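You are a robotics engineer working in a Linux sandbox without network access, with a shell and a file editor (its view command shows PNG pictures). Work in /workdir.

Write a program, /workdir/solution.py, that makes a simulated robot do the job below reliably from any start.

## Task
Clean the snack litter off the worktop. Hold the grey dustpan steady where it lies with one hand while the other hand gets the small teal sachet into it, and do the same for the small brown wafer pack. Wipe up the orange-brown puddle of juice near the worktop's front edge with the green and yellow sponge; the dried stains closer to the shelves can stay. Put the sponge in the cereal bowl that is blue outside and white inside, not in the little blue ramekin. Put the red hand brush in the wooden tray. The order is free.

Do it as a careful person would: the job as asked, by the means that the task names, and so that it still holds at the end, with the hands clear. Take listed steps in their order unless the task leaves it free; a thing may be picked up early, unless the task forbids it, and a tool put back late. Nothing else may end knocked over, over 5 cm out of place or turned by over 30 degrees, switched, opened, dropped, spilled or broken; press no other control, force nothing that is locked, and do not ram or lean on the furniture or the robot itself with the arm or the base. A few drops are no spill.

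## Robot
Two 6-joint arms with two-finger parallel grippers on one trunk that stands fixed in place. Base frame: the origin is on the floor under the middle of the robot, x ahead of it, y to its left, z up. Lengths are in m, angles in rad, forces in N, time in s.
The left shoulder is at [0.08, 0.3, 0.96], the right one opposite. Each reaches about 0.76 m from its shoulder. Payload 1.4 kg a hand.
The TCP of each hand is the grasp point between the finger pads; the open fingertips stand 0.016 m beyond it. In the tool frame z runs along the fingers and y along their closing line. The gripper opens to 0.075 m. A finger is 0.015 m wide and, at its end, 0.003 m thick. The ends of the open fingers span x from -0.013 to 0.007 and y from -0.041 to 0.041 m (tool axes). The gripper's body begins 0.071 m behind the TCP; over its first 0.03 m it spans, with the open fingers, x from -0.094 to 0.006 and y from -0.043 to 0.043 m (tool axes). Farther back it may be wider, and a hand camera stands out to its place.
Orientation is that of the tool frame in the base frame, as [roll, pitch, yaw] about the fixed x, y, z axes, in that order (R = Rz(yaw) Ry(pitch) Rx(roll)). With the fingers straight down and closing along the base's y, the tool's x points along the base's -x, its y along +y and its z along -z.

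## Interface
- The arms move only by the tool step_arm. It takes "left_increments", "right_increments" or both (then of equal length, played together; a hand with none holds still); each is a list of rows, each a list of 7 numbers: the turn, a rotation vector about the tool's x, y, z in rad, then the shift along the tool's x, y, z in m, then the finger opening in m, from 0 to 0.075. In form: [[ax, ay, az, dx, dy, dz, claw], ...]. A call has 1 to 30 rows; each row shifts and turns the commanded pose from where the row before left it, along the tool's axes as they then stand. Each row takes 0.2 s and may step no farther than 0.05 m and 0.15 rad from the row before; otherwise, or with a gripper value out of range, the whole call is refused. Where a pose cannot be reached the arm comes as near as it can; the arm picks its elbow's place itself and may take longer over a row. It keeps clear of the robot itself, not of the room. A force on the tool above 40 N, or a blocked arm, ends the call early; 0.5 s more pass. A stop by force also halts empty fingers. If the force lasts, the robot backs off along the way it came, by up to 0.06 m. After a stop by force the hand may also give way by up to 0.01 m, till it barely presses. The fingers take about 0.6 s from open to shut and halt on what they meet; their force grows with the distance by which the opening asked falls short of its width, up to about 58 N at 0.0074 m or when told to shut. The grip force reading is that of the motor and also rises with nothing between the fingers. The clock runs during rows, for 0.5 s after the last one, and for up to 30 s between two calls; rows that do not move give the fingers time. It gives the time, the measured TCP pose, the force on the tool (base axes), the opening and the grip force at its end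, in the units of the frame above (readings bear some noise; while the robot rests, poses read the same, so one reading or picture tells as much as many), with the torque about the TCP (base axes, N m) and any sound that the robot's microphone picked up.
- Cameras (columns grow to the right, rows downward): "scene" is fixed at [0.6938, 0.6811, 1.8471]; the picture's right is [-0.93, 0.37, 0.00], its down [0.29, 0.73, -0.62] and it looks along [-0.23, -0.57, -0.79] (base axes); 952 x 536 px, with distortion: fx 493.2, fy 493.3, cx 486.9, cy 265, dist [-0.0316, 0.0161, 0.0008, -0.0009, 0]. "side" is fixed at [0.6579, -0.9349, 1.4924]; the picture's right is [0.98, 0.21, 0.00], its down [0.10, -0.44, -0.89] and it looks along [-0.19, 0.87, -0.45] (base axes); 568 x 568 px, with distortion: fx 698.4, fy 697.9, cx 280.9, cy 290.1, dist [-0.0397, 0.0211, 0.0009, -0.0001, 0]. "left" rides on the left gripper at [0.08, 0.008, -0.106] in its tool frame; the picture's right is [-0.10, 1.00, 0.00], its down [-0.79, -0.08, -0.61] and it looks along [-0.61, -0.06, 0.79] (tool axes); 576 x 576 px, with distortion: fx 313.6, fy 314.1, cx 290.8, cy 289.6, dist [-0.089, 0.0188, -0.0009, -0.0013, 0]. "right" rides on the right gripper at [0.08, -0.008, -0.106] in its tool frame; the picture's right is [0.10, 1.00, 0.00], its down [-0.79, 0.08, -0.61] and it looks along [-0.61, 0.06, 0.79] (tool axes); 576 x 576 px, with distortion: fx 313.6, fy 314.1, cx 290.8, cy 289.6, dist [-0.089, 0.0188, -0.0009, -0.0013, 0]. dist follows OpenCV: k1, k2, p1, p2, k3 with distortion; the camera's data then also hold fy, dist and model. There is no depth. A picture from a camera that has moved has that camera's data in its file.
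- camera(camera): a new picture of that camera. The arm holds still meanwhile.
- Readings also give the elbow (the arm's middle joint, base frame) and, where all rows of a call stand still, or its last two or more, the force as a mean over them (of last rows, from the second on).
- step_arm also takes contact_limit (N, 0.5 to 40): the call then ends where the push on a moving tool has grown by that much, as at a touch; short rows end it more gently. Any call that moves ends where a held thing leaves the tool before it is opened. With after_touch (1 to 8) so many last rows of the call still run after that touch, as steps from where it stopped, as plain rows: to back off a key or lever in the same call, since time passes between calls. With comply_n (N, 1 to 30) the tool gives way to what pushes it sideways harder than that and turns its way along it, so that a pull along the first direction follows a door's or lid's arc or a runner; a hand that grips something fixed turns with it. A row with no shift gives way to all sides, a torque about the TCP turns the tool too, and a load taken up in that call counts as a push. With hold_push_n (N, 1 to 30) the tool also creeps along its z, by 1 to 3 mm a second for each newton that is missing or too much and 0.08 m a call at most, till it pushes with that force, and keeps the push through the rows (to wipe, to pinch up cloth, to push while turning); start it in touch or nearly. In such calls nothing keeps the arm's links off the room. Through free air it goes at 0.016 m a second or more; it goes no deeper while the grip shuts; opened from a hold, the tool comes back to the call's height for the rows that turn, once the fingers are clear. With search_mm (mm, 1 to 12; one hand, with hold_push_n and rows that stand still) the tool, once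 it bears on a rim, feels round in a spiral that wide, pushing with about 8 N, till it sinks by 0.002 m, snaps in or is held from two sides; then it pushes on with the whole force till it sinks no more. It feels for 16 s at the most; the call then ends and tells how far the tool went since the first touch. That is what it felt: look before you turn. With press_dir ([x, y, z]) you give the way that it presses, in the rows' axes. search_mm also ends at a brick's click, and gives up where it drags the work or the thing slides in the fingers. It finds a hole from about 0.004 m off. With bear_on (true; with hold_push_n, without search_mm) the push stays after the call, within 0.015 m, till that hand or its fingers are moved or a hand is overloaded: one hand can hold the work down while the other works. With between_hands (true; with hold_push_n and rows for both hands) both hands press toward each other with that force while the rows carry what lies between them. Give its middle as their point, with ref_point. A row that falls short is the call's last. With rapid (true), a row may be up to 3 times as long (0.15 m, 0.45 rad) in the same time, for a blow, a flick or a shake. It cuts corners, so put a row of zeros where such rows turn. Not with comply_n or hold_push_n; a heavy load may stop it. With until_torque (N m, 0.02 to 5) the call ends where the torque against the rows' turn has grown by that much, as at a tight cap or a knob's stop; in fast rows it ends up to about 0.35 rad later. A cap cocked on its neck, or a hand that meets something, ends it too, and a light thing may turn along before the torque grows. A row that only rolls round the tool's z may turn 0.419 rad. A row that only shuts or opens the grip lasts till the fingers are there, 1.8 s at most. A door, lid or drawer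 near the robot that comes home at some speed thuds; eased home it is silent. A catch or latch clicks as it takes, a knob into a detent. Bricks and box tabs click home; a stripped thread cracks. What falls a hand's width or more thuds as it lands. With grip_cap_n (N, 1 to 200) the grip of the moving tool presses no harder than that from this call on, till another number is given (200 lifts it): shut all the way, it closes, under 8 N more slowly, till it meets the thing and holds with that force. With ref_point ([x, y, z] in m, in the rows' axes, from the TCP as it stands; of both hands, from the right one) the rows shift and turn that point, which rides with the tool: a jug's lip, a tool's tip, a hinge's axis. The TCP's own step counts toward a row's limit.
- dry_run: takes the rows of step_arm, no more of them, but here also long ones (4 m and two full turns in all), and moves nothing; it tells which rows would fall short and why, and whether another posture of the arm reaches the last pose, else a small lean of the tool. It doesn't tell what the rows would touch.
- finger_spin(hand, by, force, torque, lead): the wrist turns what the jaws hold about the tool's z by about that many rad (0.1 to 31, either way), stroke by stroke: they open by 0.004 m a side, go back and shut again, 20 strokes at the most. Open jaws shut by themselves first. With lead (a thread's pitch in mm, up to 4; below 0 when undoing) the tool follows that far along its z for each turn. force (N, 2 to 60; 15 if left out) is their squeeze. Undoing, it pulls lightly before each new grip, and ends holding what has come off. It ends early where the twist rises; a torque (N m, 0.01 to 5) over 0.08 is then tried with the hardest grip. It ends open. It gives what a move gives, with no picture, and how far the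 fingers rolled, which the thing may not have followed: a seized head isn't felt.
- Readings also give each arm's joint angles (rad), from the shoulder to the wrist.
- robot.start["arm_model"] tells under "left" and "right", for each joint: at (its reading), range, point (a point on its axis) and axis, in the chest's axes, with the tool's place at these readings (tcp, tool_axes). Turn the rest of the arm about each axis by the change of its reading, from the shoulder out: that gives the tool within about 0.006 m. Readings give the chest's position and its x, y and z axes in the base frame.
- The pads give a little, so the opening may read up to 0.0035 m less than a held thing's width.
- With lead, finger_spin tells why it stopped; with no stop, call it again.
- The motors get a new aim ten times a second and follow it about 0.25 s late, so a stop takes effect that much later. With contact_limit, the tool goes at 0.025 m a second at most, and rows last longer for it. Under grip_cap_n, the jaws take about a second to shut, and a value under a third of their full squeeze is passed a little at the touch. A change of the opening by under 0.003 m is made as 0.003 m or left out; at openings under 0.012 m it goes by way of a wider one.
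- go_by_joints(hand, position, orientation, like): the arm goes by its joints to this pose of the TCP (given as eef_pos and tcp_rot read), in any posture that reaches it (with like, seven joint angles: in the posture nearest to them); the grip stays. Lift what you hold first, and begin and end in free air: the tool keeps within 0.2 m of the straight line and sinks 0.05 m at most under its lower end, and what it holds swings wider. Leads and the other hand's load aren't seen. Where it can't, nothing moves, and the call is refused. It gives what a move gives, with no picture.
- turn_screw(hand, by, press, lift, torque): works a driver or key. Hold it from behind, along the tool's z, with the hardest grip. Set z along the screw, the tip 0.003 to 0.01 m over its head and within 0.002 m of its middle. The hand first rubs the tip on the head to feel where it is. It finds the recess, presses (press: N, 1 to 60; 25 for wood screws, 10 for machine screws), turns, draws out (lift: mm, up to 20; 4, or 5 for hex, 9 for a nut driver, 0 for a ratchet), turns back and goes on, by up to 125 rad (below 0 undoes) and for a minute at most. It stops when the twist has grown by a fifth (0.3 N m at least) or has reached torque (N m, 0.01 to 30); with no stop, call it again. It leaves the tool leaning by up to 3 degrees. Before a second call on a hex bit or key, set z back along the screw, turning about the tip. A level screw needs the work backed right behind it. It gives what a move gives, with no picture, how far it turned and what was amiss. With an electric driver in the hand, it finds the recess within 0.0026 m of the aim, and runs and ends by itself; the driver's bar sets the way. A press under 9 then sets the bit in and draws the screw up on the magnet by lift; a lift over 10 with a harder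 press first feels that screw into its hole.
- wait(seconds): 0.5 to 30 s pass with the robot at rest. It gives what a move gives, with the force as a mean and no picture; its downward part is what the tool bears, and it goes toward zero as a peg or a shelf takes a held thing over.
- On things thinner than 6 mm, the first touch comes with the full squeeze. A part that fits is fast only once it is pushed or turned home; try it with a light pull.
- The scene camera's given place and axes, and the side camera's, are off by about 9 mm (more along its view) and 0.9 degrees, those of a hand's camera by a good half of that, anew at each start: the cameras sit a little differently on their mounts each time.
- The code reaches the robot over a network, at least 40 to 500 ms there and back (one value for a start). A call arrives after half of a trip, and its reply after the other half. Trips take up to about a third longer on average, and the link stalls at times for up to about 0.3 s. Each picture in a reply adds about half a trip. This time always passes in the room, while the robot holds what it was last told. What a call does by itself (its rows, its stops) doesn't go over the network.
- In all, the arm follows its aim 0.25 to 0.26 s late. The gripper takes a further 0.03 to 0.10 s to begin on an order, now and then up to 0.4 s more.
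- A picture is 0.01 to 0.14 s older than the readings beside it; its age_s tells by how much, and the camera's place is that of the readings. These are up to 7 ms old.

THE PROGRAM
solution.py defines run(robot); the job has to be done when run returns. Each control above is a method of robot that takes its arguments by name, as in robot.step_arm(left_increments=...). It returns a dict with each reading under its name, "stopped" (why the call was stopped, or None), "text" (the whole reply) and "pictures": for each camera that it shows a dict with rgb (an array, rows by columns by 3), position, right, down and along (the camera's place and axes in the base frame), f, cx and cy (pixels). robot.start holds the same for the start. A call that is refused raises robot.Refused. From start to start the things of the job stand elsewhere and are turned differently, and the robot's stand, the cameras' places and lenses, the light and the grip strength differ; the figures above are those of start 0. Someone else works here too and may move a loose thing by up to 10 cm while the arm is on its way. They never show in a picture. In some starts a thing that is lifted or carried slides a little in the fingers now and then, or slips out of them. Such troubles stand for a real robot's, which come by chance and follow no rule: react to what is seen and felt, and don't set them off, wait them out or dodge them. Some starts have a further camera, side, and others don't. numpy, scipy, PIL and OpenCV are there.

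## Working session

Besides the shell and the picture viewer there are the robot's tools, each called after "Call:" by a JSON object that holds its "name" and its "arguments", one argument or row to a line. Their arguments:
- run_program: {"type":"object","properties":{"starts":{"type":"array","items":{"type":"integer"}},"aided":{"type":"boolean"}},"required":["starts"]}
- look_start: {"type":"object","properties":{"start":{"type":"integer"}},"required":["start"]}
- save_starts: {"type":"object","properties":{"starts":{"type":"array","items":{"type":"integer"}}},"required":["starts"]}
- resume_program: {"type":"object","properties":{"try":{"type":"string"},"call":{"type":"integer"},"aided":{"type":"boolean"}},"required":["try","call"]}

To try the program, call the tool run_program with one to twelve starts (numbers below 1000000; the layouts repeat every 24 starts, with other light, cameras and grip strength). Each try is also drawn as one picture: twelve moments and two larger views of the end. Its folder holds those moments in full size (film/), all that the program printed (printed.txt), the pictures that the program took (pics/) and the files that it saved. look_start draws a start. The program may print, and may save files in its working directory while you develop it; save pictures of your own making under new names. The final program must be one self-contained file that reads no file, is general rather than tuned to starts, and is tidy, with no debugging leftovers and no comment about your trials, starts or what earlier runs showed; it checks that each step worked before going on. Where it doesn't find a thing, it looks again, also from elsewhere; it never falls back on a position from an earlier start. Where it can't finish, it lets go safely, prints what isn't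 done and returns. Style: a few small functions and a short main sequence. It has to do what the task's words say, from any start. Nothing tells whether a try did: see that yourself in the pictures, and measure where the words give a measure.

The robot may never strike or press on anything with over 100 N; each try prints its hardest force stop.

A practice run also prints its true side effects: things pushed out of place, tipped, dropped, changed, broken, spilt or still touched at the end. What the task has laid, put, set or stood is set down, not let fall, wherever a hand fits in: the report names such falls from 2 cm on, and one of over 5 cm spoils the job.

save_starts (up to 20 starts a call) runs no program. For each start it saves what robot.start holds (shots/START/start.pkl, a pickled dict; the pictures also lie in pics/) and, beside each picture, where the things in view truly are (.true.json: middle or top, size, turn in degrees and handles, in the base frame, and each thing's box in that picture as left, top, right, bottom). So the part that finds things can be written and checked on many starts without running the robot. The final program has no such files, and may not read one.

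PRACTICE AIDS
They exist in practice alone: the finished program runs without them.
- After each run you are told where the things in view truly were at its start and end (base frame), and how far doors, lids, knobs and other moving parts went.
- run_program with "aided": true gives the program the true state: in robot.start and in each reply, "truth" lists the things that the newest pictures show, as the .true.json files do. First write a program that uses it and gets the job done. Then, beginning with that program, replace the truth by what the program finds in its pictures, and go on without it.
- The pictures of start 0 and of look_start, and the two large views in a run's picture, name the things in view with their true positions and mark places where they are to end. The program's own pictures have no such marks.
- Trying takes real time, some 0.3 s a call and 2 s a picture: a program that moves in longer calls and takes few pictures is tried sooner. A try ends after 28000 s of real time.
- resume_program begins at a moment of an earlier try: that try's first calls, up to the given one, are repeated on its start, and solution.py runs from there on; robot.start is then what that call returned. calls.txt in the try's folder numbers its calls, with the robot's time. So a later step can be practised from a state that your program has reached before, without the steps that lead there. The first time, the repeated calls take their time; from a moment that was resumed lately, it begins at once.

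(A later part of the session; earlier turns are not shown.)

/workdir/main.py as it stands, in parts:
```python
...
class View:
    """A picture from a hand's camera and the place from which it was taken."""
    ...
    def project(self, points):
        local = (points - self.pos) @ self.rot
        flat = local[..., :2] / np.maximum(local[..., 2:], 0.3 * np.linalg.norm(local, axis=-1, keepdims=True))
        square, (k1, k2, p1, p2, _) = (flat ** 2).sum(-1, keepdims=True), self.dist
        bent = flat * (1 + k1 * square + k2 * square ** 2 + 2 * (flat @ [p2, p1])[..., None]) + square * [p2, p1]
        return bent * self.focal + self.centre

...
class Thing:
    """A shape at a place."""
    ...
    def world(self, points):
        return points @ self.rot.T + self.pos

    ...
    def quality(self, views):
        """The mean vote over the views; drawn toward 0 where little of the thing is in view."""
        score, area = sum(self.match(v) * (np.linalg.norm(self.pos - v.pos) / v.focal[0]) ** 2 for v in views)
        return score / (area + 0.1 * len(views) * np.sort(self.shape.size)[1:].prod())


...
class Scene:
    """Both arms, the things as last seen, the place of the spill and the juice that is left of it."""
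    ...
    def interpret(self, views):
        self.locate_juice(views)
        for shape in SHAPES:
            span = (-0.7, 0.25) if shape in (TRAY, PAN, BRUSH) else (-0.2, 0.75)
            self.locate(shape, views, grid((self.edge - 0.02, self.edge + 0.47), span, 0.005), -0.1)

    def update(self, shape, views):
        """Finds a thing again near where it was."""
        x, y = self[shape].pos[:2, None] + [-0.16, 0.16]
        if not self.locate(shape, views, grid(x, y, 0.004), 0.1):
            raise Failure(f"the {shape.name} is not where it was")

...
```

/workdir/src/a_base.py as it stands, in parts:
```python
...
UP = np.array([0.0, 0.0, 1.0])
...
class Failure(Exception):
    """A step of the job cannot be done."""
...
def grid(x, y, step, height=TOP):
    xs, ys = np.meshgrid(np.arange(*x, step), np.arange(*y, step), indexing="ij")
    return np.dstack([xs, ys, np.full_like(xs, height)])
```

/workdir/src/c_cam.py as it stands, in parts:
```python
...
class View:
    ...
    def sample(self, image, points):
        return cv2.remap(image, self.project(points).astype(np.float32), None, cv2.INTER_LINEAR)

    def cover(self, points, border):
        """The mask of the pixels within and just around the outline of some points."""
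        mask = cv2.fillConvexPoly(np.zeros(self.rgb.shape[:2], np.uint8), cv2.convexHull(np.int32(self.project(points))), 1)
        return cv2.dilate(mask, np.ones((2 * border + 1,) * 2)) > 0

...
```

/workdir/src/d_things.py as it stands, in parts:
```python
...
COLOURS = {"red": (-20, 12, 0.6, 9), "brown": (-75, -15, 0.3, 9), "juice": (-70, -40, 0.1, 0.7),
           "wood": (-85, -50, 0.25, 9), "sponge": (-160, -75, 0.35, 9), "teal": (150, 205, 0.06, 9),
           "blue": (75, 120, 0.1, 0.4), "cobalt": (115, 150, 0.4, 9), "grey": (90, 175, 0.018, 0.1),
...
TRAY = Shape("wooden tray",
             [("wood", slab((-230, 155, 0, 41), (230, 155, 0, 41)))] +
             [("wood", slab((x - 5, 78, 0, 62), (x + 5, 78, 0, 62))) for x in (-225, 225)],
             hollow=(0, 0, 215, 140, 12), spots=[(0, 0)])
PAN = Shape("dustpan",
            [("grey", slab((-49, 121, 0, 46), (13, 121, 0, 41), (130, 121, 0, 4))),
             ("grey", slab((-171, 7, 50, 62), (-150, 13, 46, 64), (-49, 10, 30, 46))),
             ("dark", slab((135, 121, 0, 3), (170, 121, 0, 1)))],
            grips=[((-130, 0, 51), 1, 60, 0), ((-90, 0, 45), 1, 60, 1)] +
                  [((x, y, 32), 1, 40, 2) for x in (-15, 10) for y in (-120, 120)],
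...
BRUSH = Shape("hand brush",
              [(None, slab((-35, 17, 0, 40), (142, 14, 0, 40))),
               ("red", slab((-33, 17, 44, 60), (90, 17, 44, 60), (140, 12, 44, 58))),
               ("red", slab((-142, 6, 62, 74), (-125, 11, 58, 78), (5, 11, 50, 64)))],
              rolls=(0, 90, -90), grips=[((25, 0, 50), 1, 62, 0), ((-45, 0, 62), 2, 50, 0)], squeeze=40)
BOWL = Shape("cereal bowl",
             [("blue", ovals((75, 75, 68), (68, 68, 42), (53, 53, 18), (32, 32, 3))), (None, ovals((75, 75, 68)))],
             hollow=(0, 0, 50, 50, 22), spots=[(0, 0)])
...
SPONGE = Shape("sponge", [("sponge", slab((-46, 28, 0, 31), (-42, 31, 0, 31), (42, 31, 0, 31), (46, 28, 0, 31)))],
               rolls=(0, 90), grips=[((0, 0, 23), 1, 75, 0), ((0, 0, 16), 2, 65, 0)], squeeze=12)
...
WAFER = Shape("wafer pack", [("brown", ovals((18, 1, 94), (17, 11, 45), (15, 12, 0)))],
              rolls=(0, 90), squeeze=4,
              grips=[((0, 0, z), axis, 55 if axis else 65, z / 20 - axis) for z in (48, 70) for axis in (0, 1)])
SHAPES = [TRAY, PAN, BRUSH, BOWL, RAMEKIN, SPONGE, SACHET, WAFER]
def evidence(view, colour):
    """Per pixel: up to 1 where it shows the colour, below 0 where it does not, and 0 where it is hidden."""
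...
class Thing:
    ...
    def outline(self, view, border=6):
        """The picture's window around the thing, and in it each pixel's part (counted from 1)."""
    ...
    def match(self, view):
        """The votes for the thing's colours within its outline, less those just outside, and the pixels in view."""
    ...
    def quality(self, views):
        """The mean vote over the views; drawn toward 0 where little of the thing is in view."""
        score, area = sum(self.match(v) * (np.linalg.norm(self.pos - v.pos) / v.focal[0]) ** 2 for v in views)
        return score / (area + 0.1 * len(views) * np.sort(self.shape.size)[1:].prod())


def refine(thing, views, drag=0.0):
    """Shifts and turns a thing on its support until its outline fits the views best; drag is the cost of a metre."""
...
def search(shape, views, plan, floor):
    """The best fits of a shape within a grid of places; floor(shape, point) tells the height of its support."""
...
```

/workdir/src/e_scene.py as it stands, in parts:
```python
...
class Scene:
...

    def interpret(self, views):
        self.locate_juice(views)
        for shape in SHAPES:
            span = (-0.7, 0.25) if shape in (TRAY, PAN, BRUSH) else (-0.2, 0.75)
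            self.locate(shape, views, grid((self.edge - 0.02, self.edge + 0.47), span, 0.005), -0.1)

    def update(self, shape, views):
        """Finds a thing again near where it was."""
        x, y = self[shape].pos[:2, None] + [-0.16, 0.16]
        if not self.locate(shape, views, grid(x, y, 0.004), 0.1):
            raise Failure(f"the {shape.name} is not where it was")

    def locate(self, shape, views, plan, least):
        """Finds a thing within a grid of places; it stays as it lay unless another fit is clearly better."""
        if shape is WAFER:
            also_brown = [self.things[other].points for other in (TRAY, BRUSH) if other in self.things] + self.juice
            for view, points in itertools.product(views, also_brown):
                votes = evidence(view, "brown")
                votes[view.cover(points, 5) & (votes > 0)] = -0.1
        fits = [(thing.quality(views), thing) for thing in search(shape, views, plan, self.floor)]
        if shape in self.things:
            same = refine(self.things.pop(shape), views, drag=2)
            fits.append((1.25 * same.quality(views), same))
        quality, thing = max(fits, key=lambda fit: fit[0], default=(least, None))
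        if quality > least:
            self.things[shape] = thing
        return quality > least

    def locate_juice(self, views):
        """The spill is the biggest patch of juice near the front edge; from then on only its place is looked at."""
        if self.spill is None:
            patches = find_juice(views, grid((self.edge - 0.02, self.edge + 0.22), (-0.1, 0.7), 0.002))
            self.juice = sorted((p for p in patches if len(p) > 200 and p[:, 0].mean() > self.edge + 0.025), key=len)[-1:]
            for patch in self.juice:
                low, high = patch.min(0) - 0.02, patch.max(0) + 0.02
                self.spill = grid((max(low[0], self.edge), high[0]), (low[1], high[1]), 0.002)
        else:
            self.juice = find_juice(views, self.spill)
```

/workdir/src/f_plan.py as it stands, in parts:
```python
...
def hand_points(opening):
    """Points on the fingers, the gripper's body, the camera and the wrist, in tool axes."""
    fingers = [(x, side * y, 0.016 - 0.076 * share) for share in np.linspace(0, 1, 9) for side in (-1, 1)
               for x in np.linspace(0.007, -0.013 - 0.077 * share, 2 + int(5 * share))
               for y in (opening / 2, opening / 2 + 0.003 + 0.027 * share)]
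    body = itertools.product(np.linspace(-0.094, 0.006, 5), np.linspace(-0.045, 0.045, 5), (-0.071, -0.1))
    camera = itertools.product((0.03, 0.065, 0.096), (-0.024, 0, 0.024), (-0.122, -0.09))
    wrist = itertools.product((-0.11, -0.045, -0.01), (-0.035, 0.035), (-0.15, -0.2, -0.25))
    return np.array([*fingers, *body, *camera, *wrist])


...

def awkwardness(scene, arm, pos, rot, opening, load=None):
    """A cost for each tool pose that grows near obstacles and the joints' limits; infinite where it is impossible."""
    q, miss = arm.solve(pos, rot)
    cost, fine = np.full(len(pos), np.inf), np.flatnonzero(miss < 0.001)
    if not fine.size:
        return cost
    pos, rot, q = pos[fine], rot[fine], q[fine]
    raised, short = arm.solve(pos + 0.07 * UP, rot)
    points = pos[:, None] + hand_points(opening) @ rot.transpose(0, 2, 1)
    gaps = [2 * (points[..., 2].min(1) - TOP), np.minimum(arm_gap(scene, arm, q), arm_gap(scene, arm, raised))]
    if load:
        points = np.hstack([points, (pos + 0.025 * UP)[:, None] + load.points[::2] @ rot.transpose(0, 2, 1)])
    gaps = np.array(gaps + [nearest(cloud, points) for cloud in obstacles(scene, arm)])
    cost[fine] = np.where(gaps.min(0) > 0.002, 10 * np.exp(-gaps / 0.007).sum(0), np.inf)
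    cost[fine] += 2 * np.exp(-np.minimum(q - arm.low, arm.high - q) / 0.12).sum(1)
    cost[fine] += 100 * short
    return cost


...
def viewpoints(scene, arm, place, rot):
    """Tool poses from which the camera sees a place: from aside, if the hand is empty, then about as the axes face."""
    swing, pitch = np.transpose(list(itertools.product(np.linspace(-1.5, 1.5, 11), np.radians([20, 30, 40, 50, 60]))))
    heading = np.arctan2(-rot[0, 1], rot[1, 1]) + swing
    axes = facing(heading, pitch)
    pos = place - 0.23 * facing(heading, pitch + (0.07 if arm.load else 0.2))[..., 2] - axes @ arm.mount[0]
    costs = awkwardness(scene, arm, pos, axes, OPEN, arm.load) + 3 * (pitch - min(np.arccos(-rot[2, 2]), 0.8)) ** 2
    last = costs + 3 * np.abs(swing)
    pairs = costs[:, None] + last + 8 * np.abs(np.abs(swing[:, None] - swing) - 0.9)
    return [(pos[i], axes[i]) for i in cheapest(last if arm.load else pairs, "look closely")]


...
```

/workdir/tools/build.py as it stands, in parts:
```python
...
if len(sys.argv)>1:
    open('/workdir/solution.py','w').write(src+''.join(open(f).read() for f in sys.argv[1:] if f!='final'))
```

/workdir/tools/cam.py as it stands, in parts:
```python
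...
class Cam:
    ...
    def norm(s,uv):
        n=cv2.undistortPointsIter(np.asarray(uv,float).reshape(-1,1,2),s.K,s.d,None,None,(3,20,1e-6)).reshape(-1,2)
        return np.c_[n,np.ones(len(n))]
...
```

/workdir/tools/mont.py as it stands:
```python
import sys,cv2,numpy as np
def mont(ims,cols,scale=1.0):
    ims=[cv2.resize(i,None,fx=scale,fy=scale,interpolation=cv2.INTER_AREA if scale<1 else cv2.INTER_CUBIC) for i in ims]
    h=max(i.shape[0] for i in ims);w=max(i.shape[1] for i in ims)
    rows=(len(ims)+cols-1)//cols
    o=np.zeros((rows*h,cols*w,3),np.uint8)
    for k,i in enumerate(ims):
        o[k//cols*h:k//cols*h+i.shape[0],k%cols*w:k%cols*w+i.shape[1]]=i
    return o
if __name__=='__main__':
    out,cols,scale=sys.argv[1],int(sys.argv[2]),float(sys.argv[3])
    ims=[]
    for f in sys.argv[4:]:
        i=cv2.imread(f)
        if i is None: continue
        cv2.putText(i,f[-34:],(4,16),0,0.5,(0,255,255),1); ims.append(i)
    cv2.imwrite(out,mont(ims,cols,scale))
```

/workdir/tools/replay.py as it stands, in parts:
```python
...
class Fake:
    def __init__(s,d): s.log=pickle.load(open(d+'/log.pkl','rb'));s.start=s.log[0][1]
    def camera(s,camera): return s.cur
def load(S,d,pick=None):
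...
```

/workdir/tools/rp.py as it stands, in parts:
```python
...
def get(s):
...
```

```bash
cd /workdir && cut -c1-150 runs/013_start8/trace.txt | head -75; ls runs/013_start8/o*.jpg | xargs -n1 -d'\n' basename | tr '\n' ' '
```

```text
26 juice [850]
26 survey  tray[632, -386] stpan[656, 7] brush[532, -179]  bowl[658, 334] mekin[577, 703] ponge[488, 434] achet[544, 169]  pack[659, 220] [850]
26 look r p50 h51 l-0 p50 h-1 l0
30 see hand brush  [532, -179, 919] d [0, 0] y-0 q0.50/0.50 
39 down [557, -179, 50] r p50 h-1 l0 err [0, 1, -2] aim [1, -1, -4] F [-3.0, -1.0, -1.0]
40 grip r (40,) 36 36.1
41 look r p60 h29 l0
43 see wooden tray MOVED [809, -570, 911] d [177, -184] y99 q0.35/0.71 
  FAIL 43 do_chore there is no room to put the hand brush in the wooden tray
51 down [557, -179, 52] r p50 h-1 l0 err [0, 0, 1] aim [11, 1, 11] F [-1.0, 1.0, -1.0]
80 juice [829]
80 survey  tray[629, -387] stpan[656, 7] brush[544, -177]LY  bowl[657, 335] mekin[580, 705] ponge[487, 435] achet[543, 169]  pack[659, 221] [829]
80 look r p40 h48 l0 p40 h-3 l0
84 see hand brush  [543, -174, 897] d [-1, 3] y-0 q0.35/0.40 LY
93 down [497, -194, 21] r p50 h-4 l0 err [6, 5, 7] aim [-23, -15, -31] F [-2.0, 2.0, 4.0]
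94 grip r (40,) 22 35.6
95 look r p50 h-34 l0
97 see wooden tray  [629, -387, 911] d [0, 0] y0 q0.82/0.82 
104 down [573, -380, 28] r p48 h-34 l-0 err [1, 0, 0] aim [11, -5, 12] F [3.0, -1.0, 0.0]
106 look r p50 h18 l0 p50 h-34 l0
110 see hand brush  [629, -391, 909] d [0, -4] y-1 q0.40/0.43 LY
110 done hand brush t 136.1
110 look r p50 h49 l-0 p50 h-2 l0
114 see dustpan  [655, 17, 912] d [-1, 10] y-0 q0.39/0.45 
123 down [640, -102, 32] r p50 h-2 l0 err [-1, -1, -6] aim [0, -1, -11] F [-4.0, -2.0, -1.0]
124 grip r (15,) 3 16.6
124 look l p50 h9 l0 p50 h-43 l0
128 see teal sachet  [544, 167, 913] d [1, -1] y-0 q0.45/0.47 
132 down [544, 167, 48] l p55 h-43 l0 err [0, 0, 1] aim [0, 0, -5] F [0.0, 1.0, 2.0]
133 grip l (4,) 2 7.3
142 down [656, 76, 50] l p55 h-13 l-0 err [0, 1, -2] aim [3, -1, -4] F [-2.0, 0.0, 0.0]
144 look l p60 h-65 l0 p50 h-13 l0
148 see teal sachet  [653, 76, 916] d [-5, -1] y-7 q0.23/0.28 
148 done teal sachet t 290.6
148 look l p60 h13 l-0 p60 h-38 l-0
152 see wafer pack  [661, 220, 927] d [2, 0] y-6 q0.35/0.38 
158 down [661, 220, 70] l p50 h-30 l0 err [0, 0, 0] aim [2, -1, 5] F [5.0, -0.0, 2.0]
159 grip l (4,) 2 5.4
166 down [616, 78, 70] l p49 h-15 l-1 err [0, 0, 1] aim [3, -2, 8] F [6.0, -2.0, 1.0]
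168 look l p60 h-66 l-0 p50 h-15 l0
172 see wafer pack  [617, 69, 930] d [0, -10] y-7 q0.08/0.25 
172 done wafer pack t 337.6
175 look l p40 h20 l0 p50 h71 l0
179 see sponge  [488, 436, 896] d [0, 0] y-0 q0.68/0.68 
187 down [488, 436, 23] l p40 h105 l0 err [0, -1, 1] aim [3, 1, 6] F [-3.0, -0.0, -1.0]
188 grip l (12,) 39 7.8
198 down [495, 241, 27] l p40 h60 l0 err [1, -1, 0] aim [-2, 1, -7] F [-1.0, 1.0, 1.0]
199 look l p40 h43 l0
201 juice [12, 57]
210 down [501, 234, 27] l p40 h60 l0 err [1, 0, 0] aim [-2, 3, -6] F [1.0, -1.0, 2.0]
211 look l p40 h43 l0
213 juice [12]
221 down [471, 264, 27] l p40 h60 l0 err [1, 1, 0] aim [0, 1, -5] F [-2.0, 0.0, 2.0]
222 look l p40 h43 l0
224 juice []
224 look l p50 h0 l0
226 see cereal bowl  [658, 334, 912] d [2, -1] y12 q0.13/0.20 
233 down [658, 334, 51] l p40 h0 l0 err [0, 1, 0] aim [3, 2, 6] F [14.0, 2.0, 4.0]
235 look l p50 h35 l0 p50 h-17 l0
239 see sponge MOVED [685, 334, 918] d [27, 0] y1 q0.14/0.24 
239 done sponge t 457.8
267 juice []
267 survey  tray[629, -387] stpan[655, 17] brush[628, -392]LY  bowl[657, 335] mekin[580, 705] achet[655, 72]  pack[615, 73] []
  FAIL 267 do_chore the sponge is not to be seen
295 juice []
295 survey  tray[629, -387] stpan[655, 17] brush[629, -393]LY  bowl[657, 335] mekin[580, 705] achet[655, 73]  pack[614, 73] []
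  FAIL 295 do_chore the sponge is not to be seen
323 juice []
323 survey  tray[629, -387] stpan[655, 17] brush[627, -395]LY  bowl[657, 335] mekin[581, 706] achet[655, 72]  pack[614, 73] []
  FAIL 323 do_chore the sponge is not to be seen
351 juice []
351 survey  tray[629, -387] stpan[655, 17] brush[627, -395]LY  bowl[657, 335] mekin[581, 706] achet[655, 72]  pack[615, 73] []
Starting over: there is no room to put the hand brush in the wooden tray
Starting over: the sponge is not to be seen
Starting over: the sponge is not to be seen
o030_0brush.jpg o030_1brush.jpg o043_0 tray.jpg o084_0brush.jpg o084_1brush.jpg o097_0 tray.jpg o110_0brush.jpg o110_1brush.jpg o114_0stpan.jpg o114_1stpan.jpg o128_0achet.jpg o128_1achet.jpg o148_0achet.jpg o148_1achet.jpg o152_0 pack.jpg o152_1 pack.jpg o172_0 pack.jpg o172_1 pack.jpg o179_0ponge.jpg o179_1ponge.jpg o226_0 bowl.jpg o239_0ponge.jpg o239_1ponge.jpg 
```

```bash
cd /workdir && A=runs/013_start1; B=runs/013_start8; python3 tools/mont.py view/a.png 4 0.65 "$A/o038_0 tray.jpg" "$B/o043_0 tray.jpg" "$B/o097_0 tray.jpg" "$A/o202_0 pack.jpg" "$A/o202_1 pack.jpg" "$A/o264_0 bowl.jpg" $A/o276_0* $A/o276_1* "$B/o226_0 bowl.jpg" $B/o239_0* $B/o239_1* $B/o084_1*
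```

```text
(no output)
```

View /workdir/view/a.png

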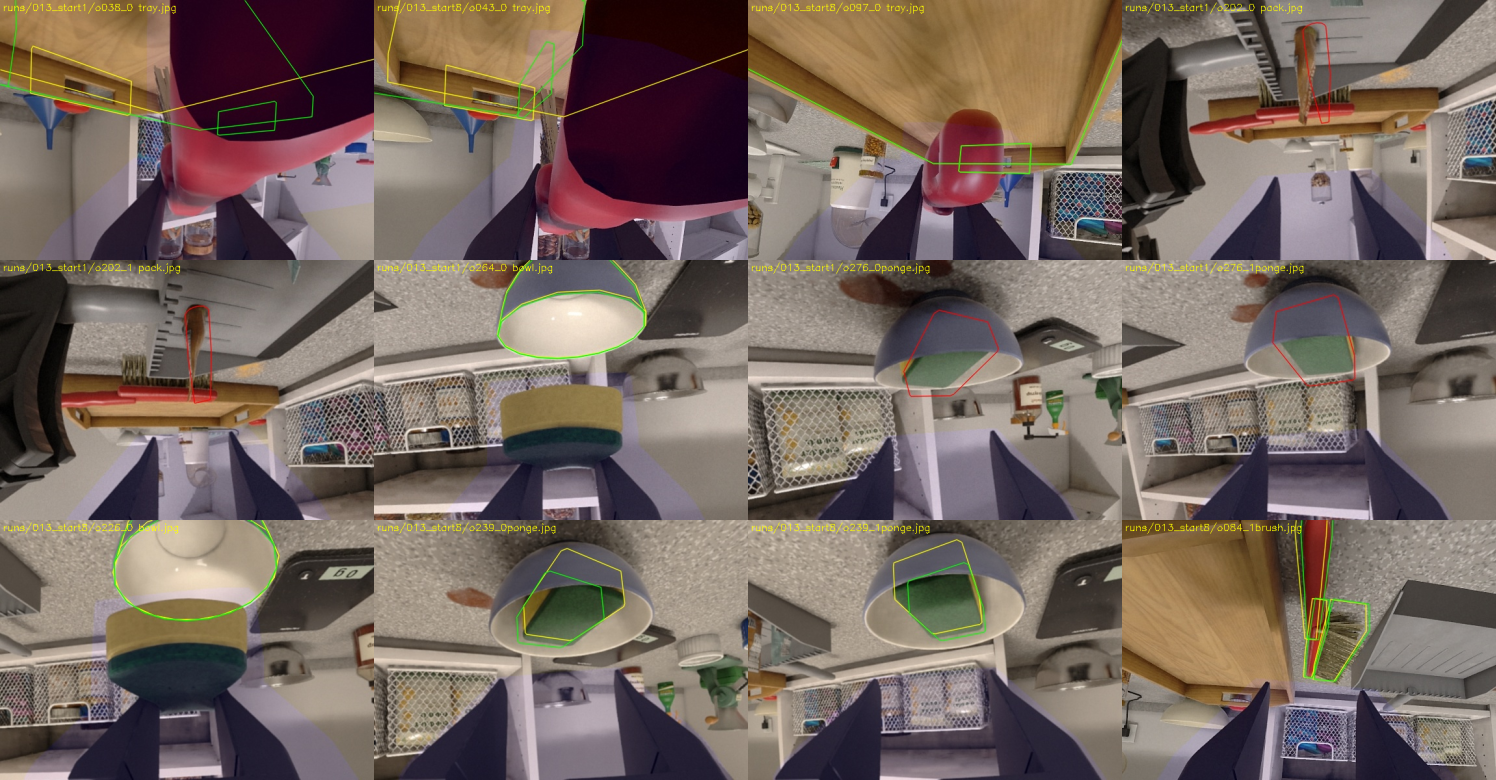

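```bash
cd /workdir
cat >> tools/dev.py <<'E'

_cases = []
_view_init = View.__init__
def _vi(v, arm):
    _view_init(v, arm); v.n = len(_log) - 1
View.__init__ = _vi
def _record(name):
    f = getattr(Scene, name)
    def g(s, *a):
        views = a[-1]
        _cases.append((len(_log), name, a[0].name if len(a) > 1 else None, [(v.n, v.pos, v.rot, np.packbits(v.hidden), v.arm.white, v.arm.side) for v in views],
                       {k.name: (t.pos, t.rot) for k, t in s.things.items()}, s.edge, s.spill, s.juice, [(a.errors, a.joints) for a in s.arms]))
        return f(s, *a)
    setattr(Scene, name, g)
for _m in ("update", "interpret", "locate_juice"): _record(_m)
_run2 = run
def run(robot):
    _run2(robot); _pk.dump(_cases, open("cases.pkl", "wb"))
E
cat > tools/cs.py <<'E'
"""offline replay of recorded perception cases against main.py"""
import sys,pickle,glob,types;sys.path[:0]=['/workdir','/workdir/tools']
import numpy as np,cv2,main as S
from mont import mont
np.set_printoptions(suppress=True,precision=3,linewidth=170)
BY={s.name:s for s in S.SHAPES}
def mm(x): return np.round(1000*np.asarray(x)).astype(int).tolist()
def cases(d,kinds=('update','interpret'),at=None):
    start,log=pickle.load(open(d+'/log.pkl','rb'))
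    for n,kind,name,V,things,edge,spill,juice,arms in pickle.load(open(d+'/cases.pkl','rb')):
        if kind not in kinds or (at and n not in at): continue
        sc=S.Scene(types.SimpleNamespace(start=start));sc.edge,sc.spill,sc.juice=edge,spill,juice
        sc.things={BY[k]:S.Thing(BY[k],*v) for k,v in things.items()}
        for a,(e,q) in zip(sc.arms,arms):
            a.errors=e;a.aim=q;full=np.zeros(7);full[S.JOINTS]=q;a.reply={a.side+'_joint angles':full}
        views=[]
        for i,pos,rot,hid,white,side in V:
            a=sc.arms[side=='right'];a.white=white;a.robot=types.SimpleNamespace(camera=lambda camera:log[i][2],start=start)
            v=S.View(a);v.pos,v.rot=pos,rot;v.hidden=np.unpackbits(hid).reshape(576,576)>0;views.append(v)
        yield n,kind,BY.get(name),sc,views
def draw(v,things,rows=400,col=(0,255,255)):
    im=v.rgb[...,::-1].copy()
    for t in things:
        for _,rings in t.shape.parts:
            cv2.polylines(im,[cv2.convexHull(np.int32(16*v.project(t.world(np.vstack(rings)))))],True,col,1,cv2.LINE_AA,4)
    return im[:rows]
if __name__=='__main__':
    for d in sys.argv[1:]:
        for n,kind,shape,sc,views in cases(d):
            old=dict(sc.things)
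            if kind=='interpret':
                sc.interpret(views)
                print(d[5:],n,'survey',*[f"{k.name[-4:]}{mm(t.pos)[:2]}{'LY'*int(t.rot[2,2]<.5)}{t.quality(views):.2f}" for k,t in sc.things.items() if k not in old or np.linalg.norm(t.pos-old[k].pos)>.01 or t.quality(views)<.1],'MISSING',[k.name for k in S.SHAPES if k not in sc.things])
            else:
                try: sc.update(shape,views);t=sc[shape];print(d[5:],n,shape.name,mm(t.pos-old[shape].pos),f'{t.quality(views):.2f}','LY'*int(t.rot[2,2]<.5))
                except S.Failure: print(d[5:],n,shape.name,'LOST')
E
cat > /tmp/mkcases.py <<'E'
import sys,pickle,os,types
d=os.path.abspath(sys.argv[1]); src=open(d+'/solution.py').read(); dev=open('/workdir/tools/dev.py').read()
src+=dev[dev.index('\n_cases = []'):]
start,log=pickle.load(open(d+'/log.pkl','rb')); it=iter(log)
class R:
    Refused=type('Refused',(Exception,),{})
    def __init__(s): s.start=start
    def __getattr__(s,n): return lambda **k: next(it)[2]
os.makedirs('/tmp/mk'+d[-2:],exist_ok=True); os.chdir('/tmp/mk'+d[-2:])
g={}; exec(src,g); g['run'](R()); os.replace('cases.pkl',d+'/cases.pkl') if os.stat('.').st_dev==os.stat(d).st_dev else os.system(f'cp cases.pkl {d}/')
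E
export OMP_NUM_THREADS=1; (timeout 550 python3 /tmp/mkcases.py runs/013_start1 >/dev/null & timeout 550 python3 /tmp/mkcases.py runs/013_start8 > /dev/null; wait); ls -la runs/013_start*/cases.pkl; ls /tmp/p2.py /tmp/p4.py; cat /tmp/p2.py; df -h /workdir | tail -1
```

```text
-rw-r--r-- 1 agent agent 11600199 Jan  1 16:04 runs/013_start1/cases.pkl
-rw-r--r-- 1 agent agent  7207221 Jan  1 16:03 runs/013_start8/cases.pkl
/tmp/p2.py
/tmp/p4.py
import sys;sys.path[:0]=['/workdir/tools']
from rp import *
np.set_printoptions(precision=0)
for s in map(int,sys.argv[1:]):
    sc,views,T=get(s);out=[];sc.interpret(views)
    for sh in S.SHAPES:
        th=sc.things.get(sh);tt=T[NAMES.get(sh.name,sh.name)]
        if not th: out.append(sh.name+' NONE');continue
        yaw=np.degrees(np.arctan2(th.rot[1,0],th.rot[0,0]))-tt.get('yaw',0);yaw=(yaw+90)%180-90
        out.append(f"{sh.name[-4:]}{(th.pos-tt['centre'])[:2]*1000}{'' if sh in(S.BOWL,S.SPONGE) else f'y{yaw:.0f}'} q{th.quality(views):.2f}{' LY' if th.rot[2,2]<.5 else ''}")
    print(s,f"e{sc.edge-T['wooden tray']['centre'][0]+.235:.3f}",*out,*[f'{len(p)} {p.mean(0)[:2]*1000}' for p in sc.juice],sep='|',flush=True)
    pickle.dump(({k.name:(t.pos,t.rot) for k,t in sc.things.items()},sc.juice),open(f'/tmp/th{s}.pkl','wb'))
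/dev/vda        252G  3.3G   78G   4% /
```

```bash
cd /workdir && python3 - <<'E'
def sub(f,a,b):
    s=open(f).read(); assert s.count(a)==1,(f,a,s.count(a)); open(f,'w').write(s.replace(a,b))
f='src/d_things.py'
sub(f,'"sponge": (-160, -75, 0.35, 9)','"sponge": (-160, -75, 0.2, 9)')
sub(f,'''        """The mean vote over the views; drawn toward 0 where little of the thing is in view."""
        score, area = sum(self.match(v) * (np.linalg.norm(self.pos - v.pos) / v.focal[0]) ** 2 for v in views)
        return score / (area + 0.1 * len(views) * np.sort(self.shape.size)[1:].prod())
''','''        """The mean vote over the views; lower where little of the thing is in view."""
        score, area = sum(self.match(v) * (np.linalg.norm(self.pos - v.pos) / v.focal[0]) ** 2 for v in views)
        doubt = 0.06 * len(views) * np.sort(self.shape.size)[1:].prod()
        return (score - 0.4 * doubt) / (area + doubt)
''')
f='src/e_scene.py'
s=open(f).read()
a=s.index('    def interpret'); b=s.index('    def locate_juice')
s=s[:a]+'''    def interpret(self, views):
        self.locate_juice(views)
        for shape in SHAPES:
            span = (-0.7, 0.25) if shape in (TRAY, PAN, BRUSH) else (-0.2, 0.75)
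            self.locate(shape, views, grid((self.edge - 0.02, self.edge + 0.47), span, 0.005))

    def update(self, shape, views):
        """Finds a thing again near where it was."""
        self.locate(shape, views, grid(*self[shape].pos[:2, None] + [-0.16, 0.16], 0.004))
        if shape not in self.things:
            raise Failure(f"the {shape.name} is not where it was")

    def discount(self, shape, view):
        """Weakens the votes where other brown things could pass for the wafer, and where the bowl may hide the sponge."""
        votes = evidence(view, shape.colour)
        if shape is WAFER:
            for points in [self[other].points for other in (TRAY, BRUSH) if other in self.things] + self.juice:
                votes[view.cover(points, 5) & (votes != 0)] = -0.15
        if shape is SPONGE and BOWL in self.things:
            window, labels = self[BOWL].outline(view)
            votes[window][(labels == 1) & (votes[window] < 0)] = -0.15

    def locate(self, shape, views, plan):
        """Finds a thing within a grid of places, or forgets it; of like fits, the one nearest its last place wins."""
        for view in views:
            self.discount(shape, view)
        fits, last = search(shape, views, plan, self.floor), self.things.pop(shape, None)
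        fits += [refine(last, views, drag=2)] if last else []
        rated = [(quality - (2 * min(np.linalg.norm(fit.pos - last.pos), 0.1) if last else 0) + 0.05 * (fit is fits[-1]), fit)
                 for fit in fits if (quality := fit.quality(views)) > -0.17]
        if rated:
            self.things[shape] = max(rated, key=lambda pair: pair[0])[1]

'''+s[b:]
s=s.replace("+ 0.05 * (fit is fits[-1]), fit)","+ 0.05 * bool(last and fit is fits[-1]), fit)")
open(f,'w').write(s)
f='src/f_plan.py'
sub(f,'''    camera = itertools.product((0.03, 0.065, 0.096), (-0.024, 0, 0.024), (-0.122, -0.09))
''','''    camera = [(x, y, z) for x, z in ((0.03, -0.1), (0.055, -0.1), (0.075, -0.1), (0.091, -0.096), (0.106, -0.117))
              for y in np.linspace(-0.022, 0.022, 9)]
''')
sub(f,'def awkwardness(scene, arm, pos, rot, opening, load=None):','def awkwardness(scene, arm, pos, rot, opening, load=None, rise=0.07):')
sub(f,'pos + 0.07 * UP','pos + rise * UP')
sub(f,'OPEN, arm.load) + 3 * (pitch','OPEN, arm.load, 0.02) + 5 * (pitch')
sub(f,'gaps.min(0) > 0.002','gaps.min(0) > 0.003')
E
python3 tools/build.py; export OMP_NUM_THREADS=1; (python3 tools/cs.py runs/013_start1 > /tmp/a1.txt 2>&1 & python3 tools/cs.py runs/013_start8 > /tmp/a8.txt 2>&1; wait); cut -c1-210 /tmp/a1.txt /tmp/a8.txt
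```

```text
013_start1 26 survey tray[580, -350]0.66 tpan[546, 31]0.42 rush[483, -141]0.48 bowl[713, 366]0.54 ekin[548, 743]0.28 onge[420, 439]0.83 chet[552, 283]0.57 pack[771, 193]0.15 MISSING []
013_start1 30 hand brush [0, 1, 0] 0.50 
013_start1 38 wooden tray [137, 107, 0] 0.74 
013_start1 40 wooden tray [0, 0, 0] 0.44 
013_start1 80 survey tray[577, -350]0.61 pack[770, 194]0.08 MISSING []
013_start1 84 hand brush [0, 1, 0] 0.50 
013_start1 93 wooden tray [0, 0, 0] 0.51 
013_start1 95 wooden tray [0, 0, 0] 0.31 
013_start1 97 wooden tray [166, 42, 0] 0.57 
013_start1 135 survey tray[579, -349]0.66 MISSING []
013_start1 139 dustpan [6, 7, 0] 0.14 
013_start1 148 teal sachet [0, 1, 0] 0.39 
013_start1 173 teal sachet [-4, 3, 0] 0.24 
013_start1 177 wafer pack [2, 1, 0] 0.32 
013_start1 202 wafer pack [-8, 2, 0] 0.08 
013_start1 232 survey pack[547, -14]0.10 MISSING []
013_start1 236 sponge [1, 1, 0] 0.89 
013_start1 264 cereal bowl [2, -1, 0] 0.71 
013_start1 276 sponge [8, 2, 0] 0.10 
013_start1 304 survey onge[751, 376]LY0.30 pack[547, -14]0.07 MISSING []
013_start1 332 survey onge[752, 375]LY0.30 pack[547, -14]0.09 MISSING []
013_start1 336 hand brush [0, 1, 0] 0.50 
013_start1 344 wooden tray [0, 0, 0] 0.49 
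013_start1 346 wooden tray [0, 0, 0] 0.38 
013_start1 383 survey tray[578, -348]0.63 pack[547, -14]0.10 MISSING []
013_start1 387 hand brush [0, 1, 0] 0.50 
013_start1 396 wooden tray [0, 0, 0] 0.48 
013_start1 398 wooden tray [48, -32, 0] 0.49 
013_start1 436 survey tray[578, -349]0.62 pack[547, -15]0.07 MISSING []
013_start1 464 survey pack[547, -15]0.09 MISSING []
013_start1 492 survey MISSING []
013_start8 26 survey tray[632, -386]0.61 tpan[656, 7]0.57 rush[532, -179]0.44 bowl[658, 334]0.50 ekin[577, 703]0.43 onge[487, 433]0.75 chet[544, 169]0.51 pack[659, 220]0.32 MISSING []
013_start8 30 hand brush [0, 0, 0] 0.49 
013_start8 43 wooden tray [177, -184, 0] 0.72 
013_start8 80 survey tray[629, -387]0.63 rush[544, -177]LY0.16 MISSING []
013_start8 84 hand brush [-1, 3, 0] 0.39 LY
013_start8 97 wooden tray [0, 0, 0] 0.84 
013_start8 110 hand brush [0, -4, 0] 0.41 LY
013_start8 114 dustpan [-1, 10, 0] 0.44 
013_start8 128 teal sachet [1, -1, 0] 0.46 
013_start8 148 teal sachet [-5, -1, 0] 0.26 
013_start8 152 wafer pack [2, 0, 0] 0.37 
013_start8 172 wafer pack [0, -10, 0] 0.23 
013_start8 179 sponge [0, 0, 0] 0.89 
013_start8 226 cereal bowl [2, -1, 0] 0.02 
013_start8 239 sponge [7, 0, 0] 0.54 
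013_start8 267 survey rush[628, -392]LY0.06 MISSING []
013_start8 295 survey rush[629, -393]LY0.06 onge[706, 341]0.27 MISSING []
013_start8 323 survey rush[627, -395]LY0.06 onge[705, 341]0.28 MISSING []
013_start8 351 survey rush[627, -395]LY0.06 onge[703, 342]0.26 MISSING []
```

```bash
cd /workdir && cat > /tmp/v1.py <<'E'
import sys;sys.path[:0]=['/workdir/tools']
from cs import *
ims=[]
for d,at in (('runs/013_start1',139),('runs/013_start8',114)):
    for n,kind,shape,sc,views in cases(d,at=[at]):
        for v in views:
            ims.append(draw(v,[sc[shape]],330)); e=S.evidence(v,'grey')
            w=v.rgb; v.rgb=np.uint8(np.dstack([np.clip(e*180+75,0,255)]*3)); ims.append(draw(v,[sc[shape]],330)); v.rgb=w
for n,kind,shape,sc,views in cases('runs/013_start1',('locate_juice',),at=[135,232,252]):
    if n==252: vs=views
    else: vs=views[1:2]
    for v in vs:
        im=v.sample(v.rgb,S.grid((.38,.545),(.14,.428),.0005))[...,::-1].copy(); ims.append(im)
for n,kind,shape,sc,views in cases('runs/013_start8',('locate_juice',),at=[201]):
    ims.append(views[0].sample(views[0].rgb,S.grid((.41,.575),(.1,.388),.0005))[...,::-1].copy())
cv2.imwrite('view/a.png',mont(ims,4,.65))
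E
python3 /tmp/v1.py
```

```text
(no output)
```

View /workdir/view/a.png

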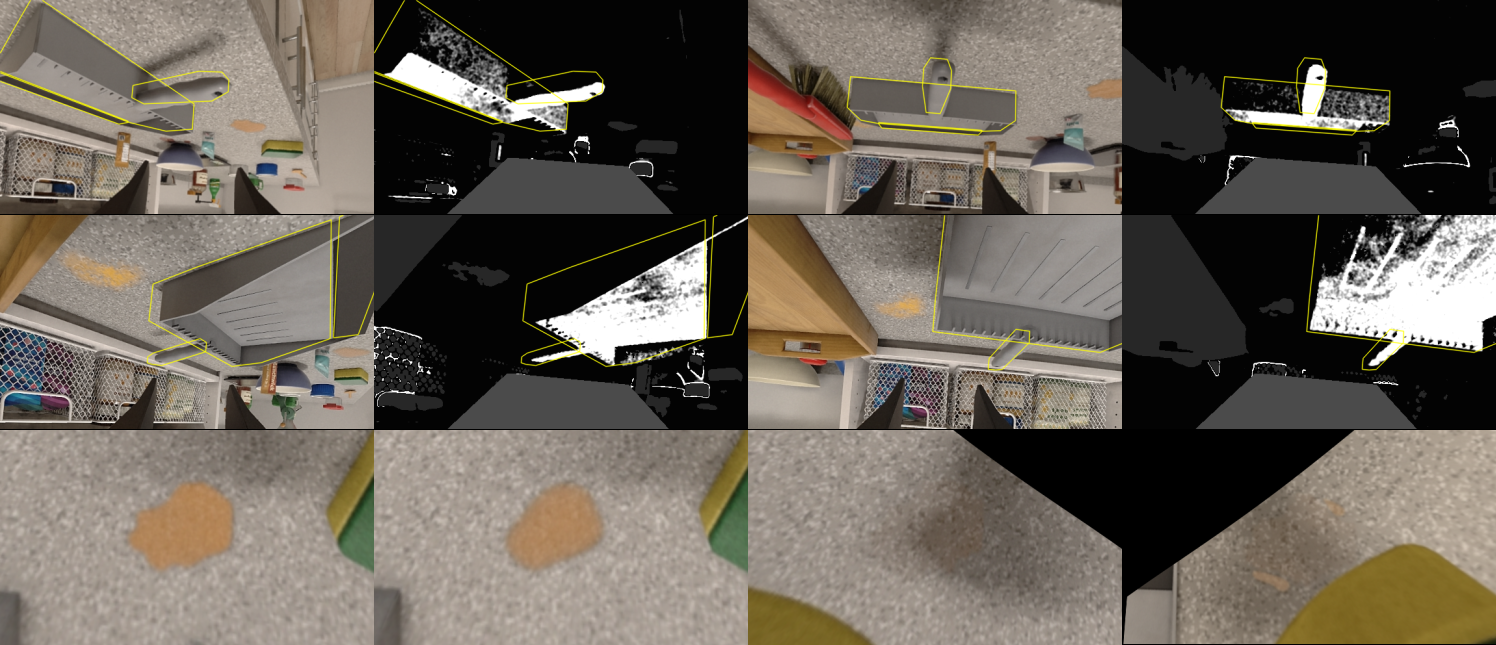

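```bash
cd /workdir && cat > /tmp/v2.py <<'E'
import sys;sys.path[:0]=['/workdir/tools']
from cs import *
ims=[]
for d,x,y in (('runs/013_start1',.455,.282),('runs/013_start8',.492,.245)):
    start,log=pickle.load(open(d+'/log.pkl','rb'))
    for n,kind,shape,sc,views in cases(d,('locate_juice','update')):
        if n>(310 if d[-1]=='1' else 270): break
        P=S.grid((x-.06,x+.06),(y-.06,y+.06),.0006)
        vs=[v for v in views if v.sample(np.uint8(~v.hidden),P).mean()>.6 and (v.pos[2]-.88)/np.linalg.norm(v.pos-P[100,100])>.3]
        if not vs: continue
        v=max(vs,key=lambda v:(v.pos[2]-.88)/np.linalg.norm(v.pos-P[100,100])**3)
        t=[r['time_s'] for _,_,r in log[:n] if 'time_s' in r][-1]
        im=v.sample(v.rgb,P)[:200,:200,::-1].copy(); cv2.putText(im,f'{d[-1]}:{n} t{t:.0f}',(2,14),0,.5,(0,255,255),1); ims.append(im)
cv2.imwrite('view/a.png',mont(ims,7,1))
E
python3 /tmp/v2.py
```

```text
(no output)
```

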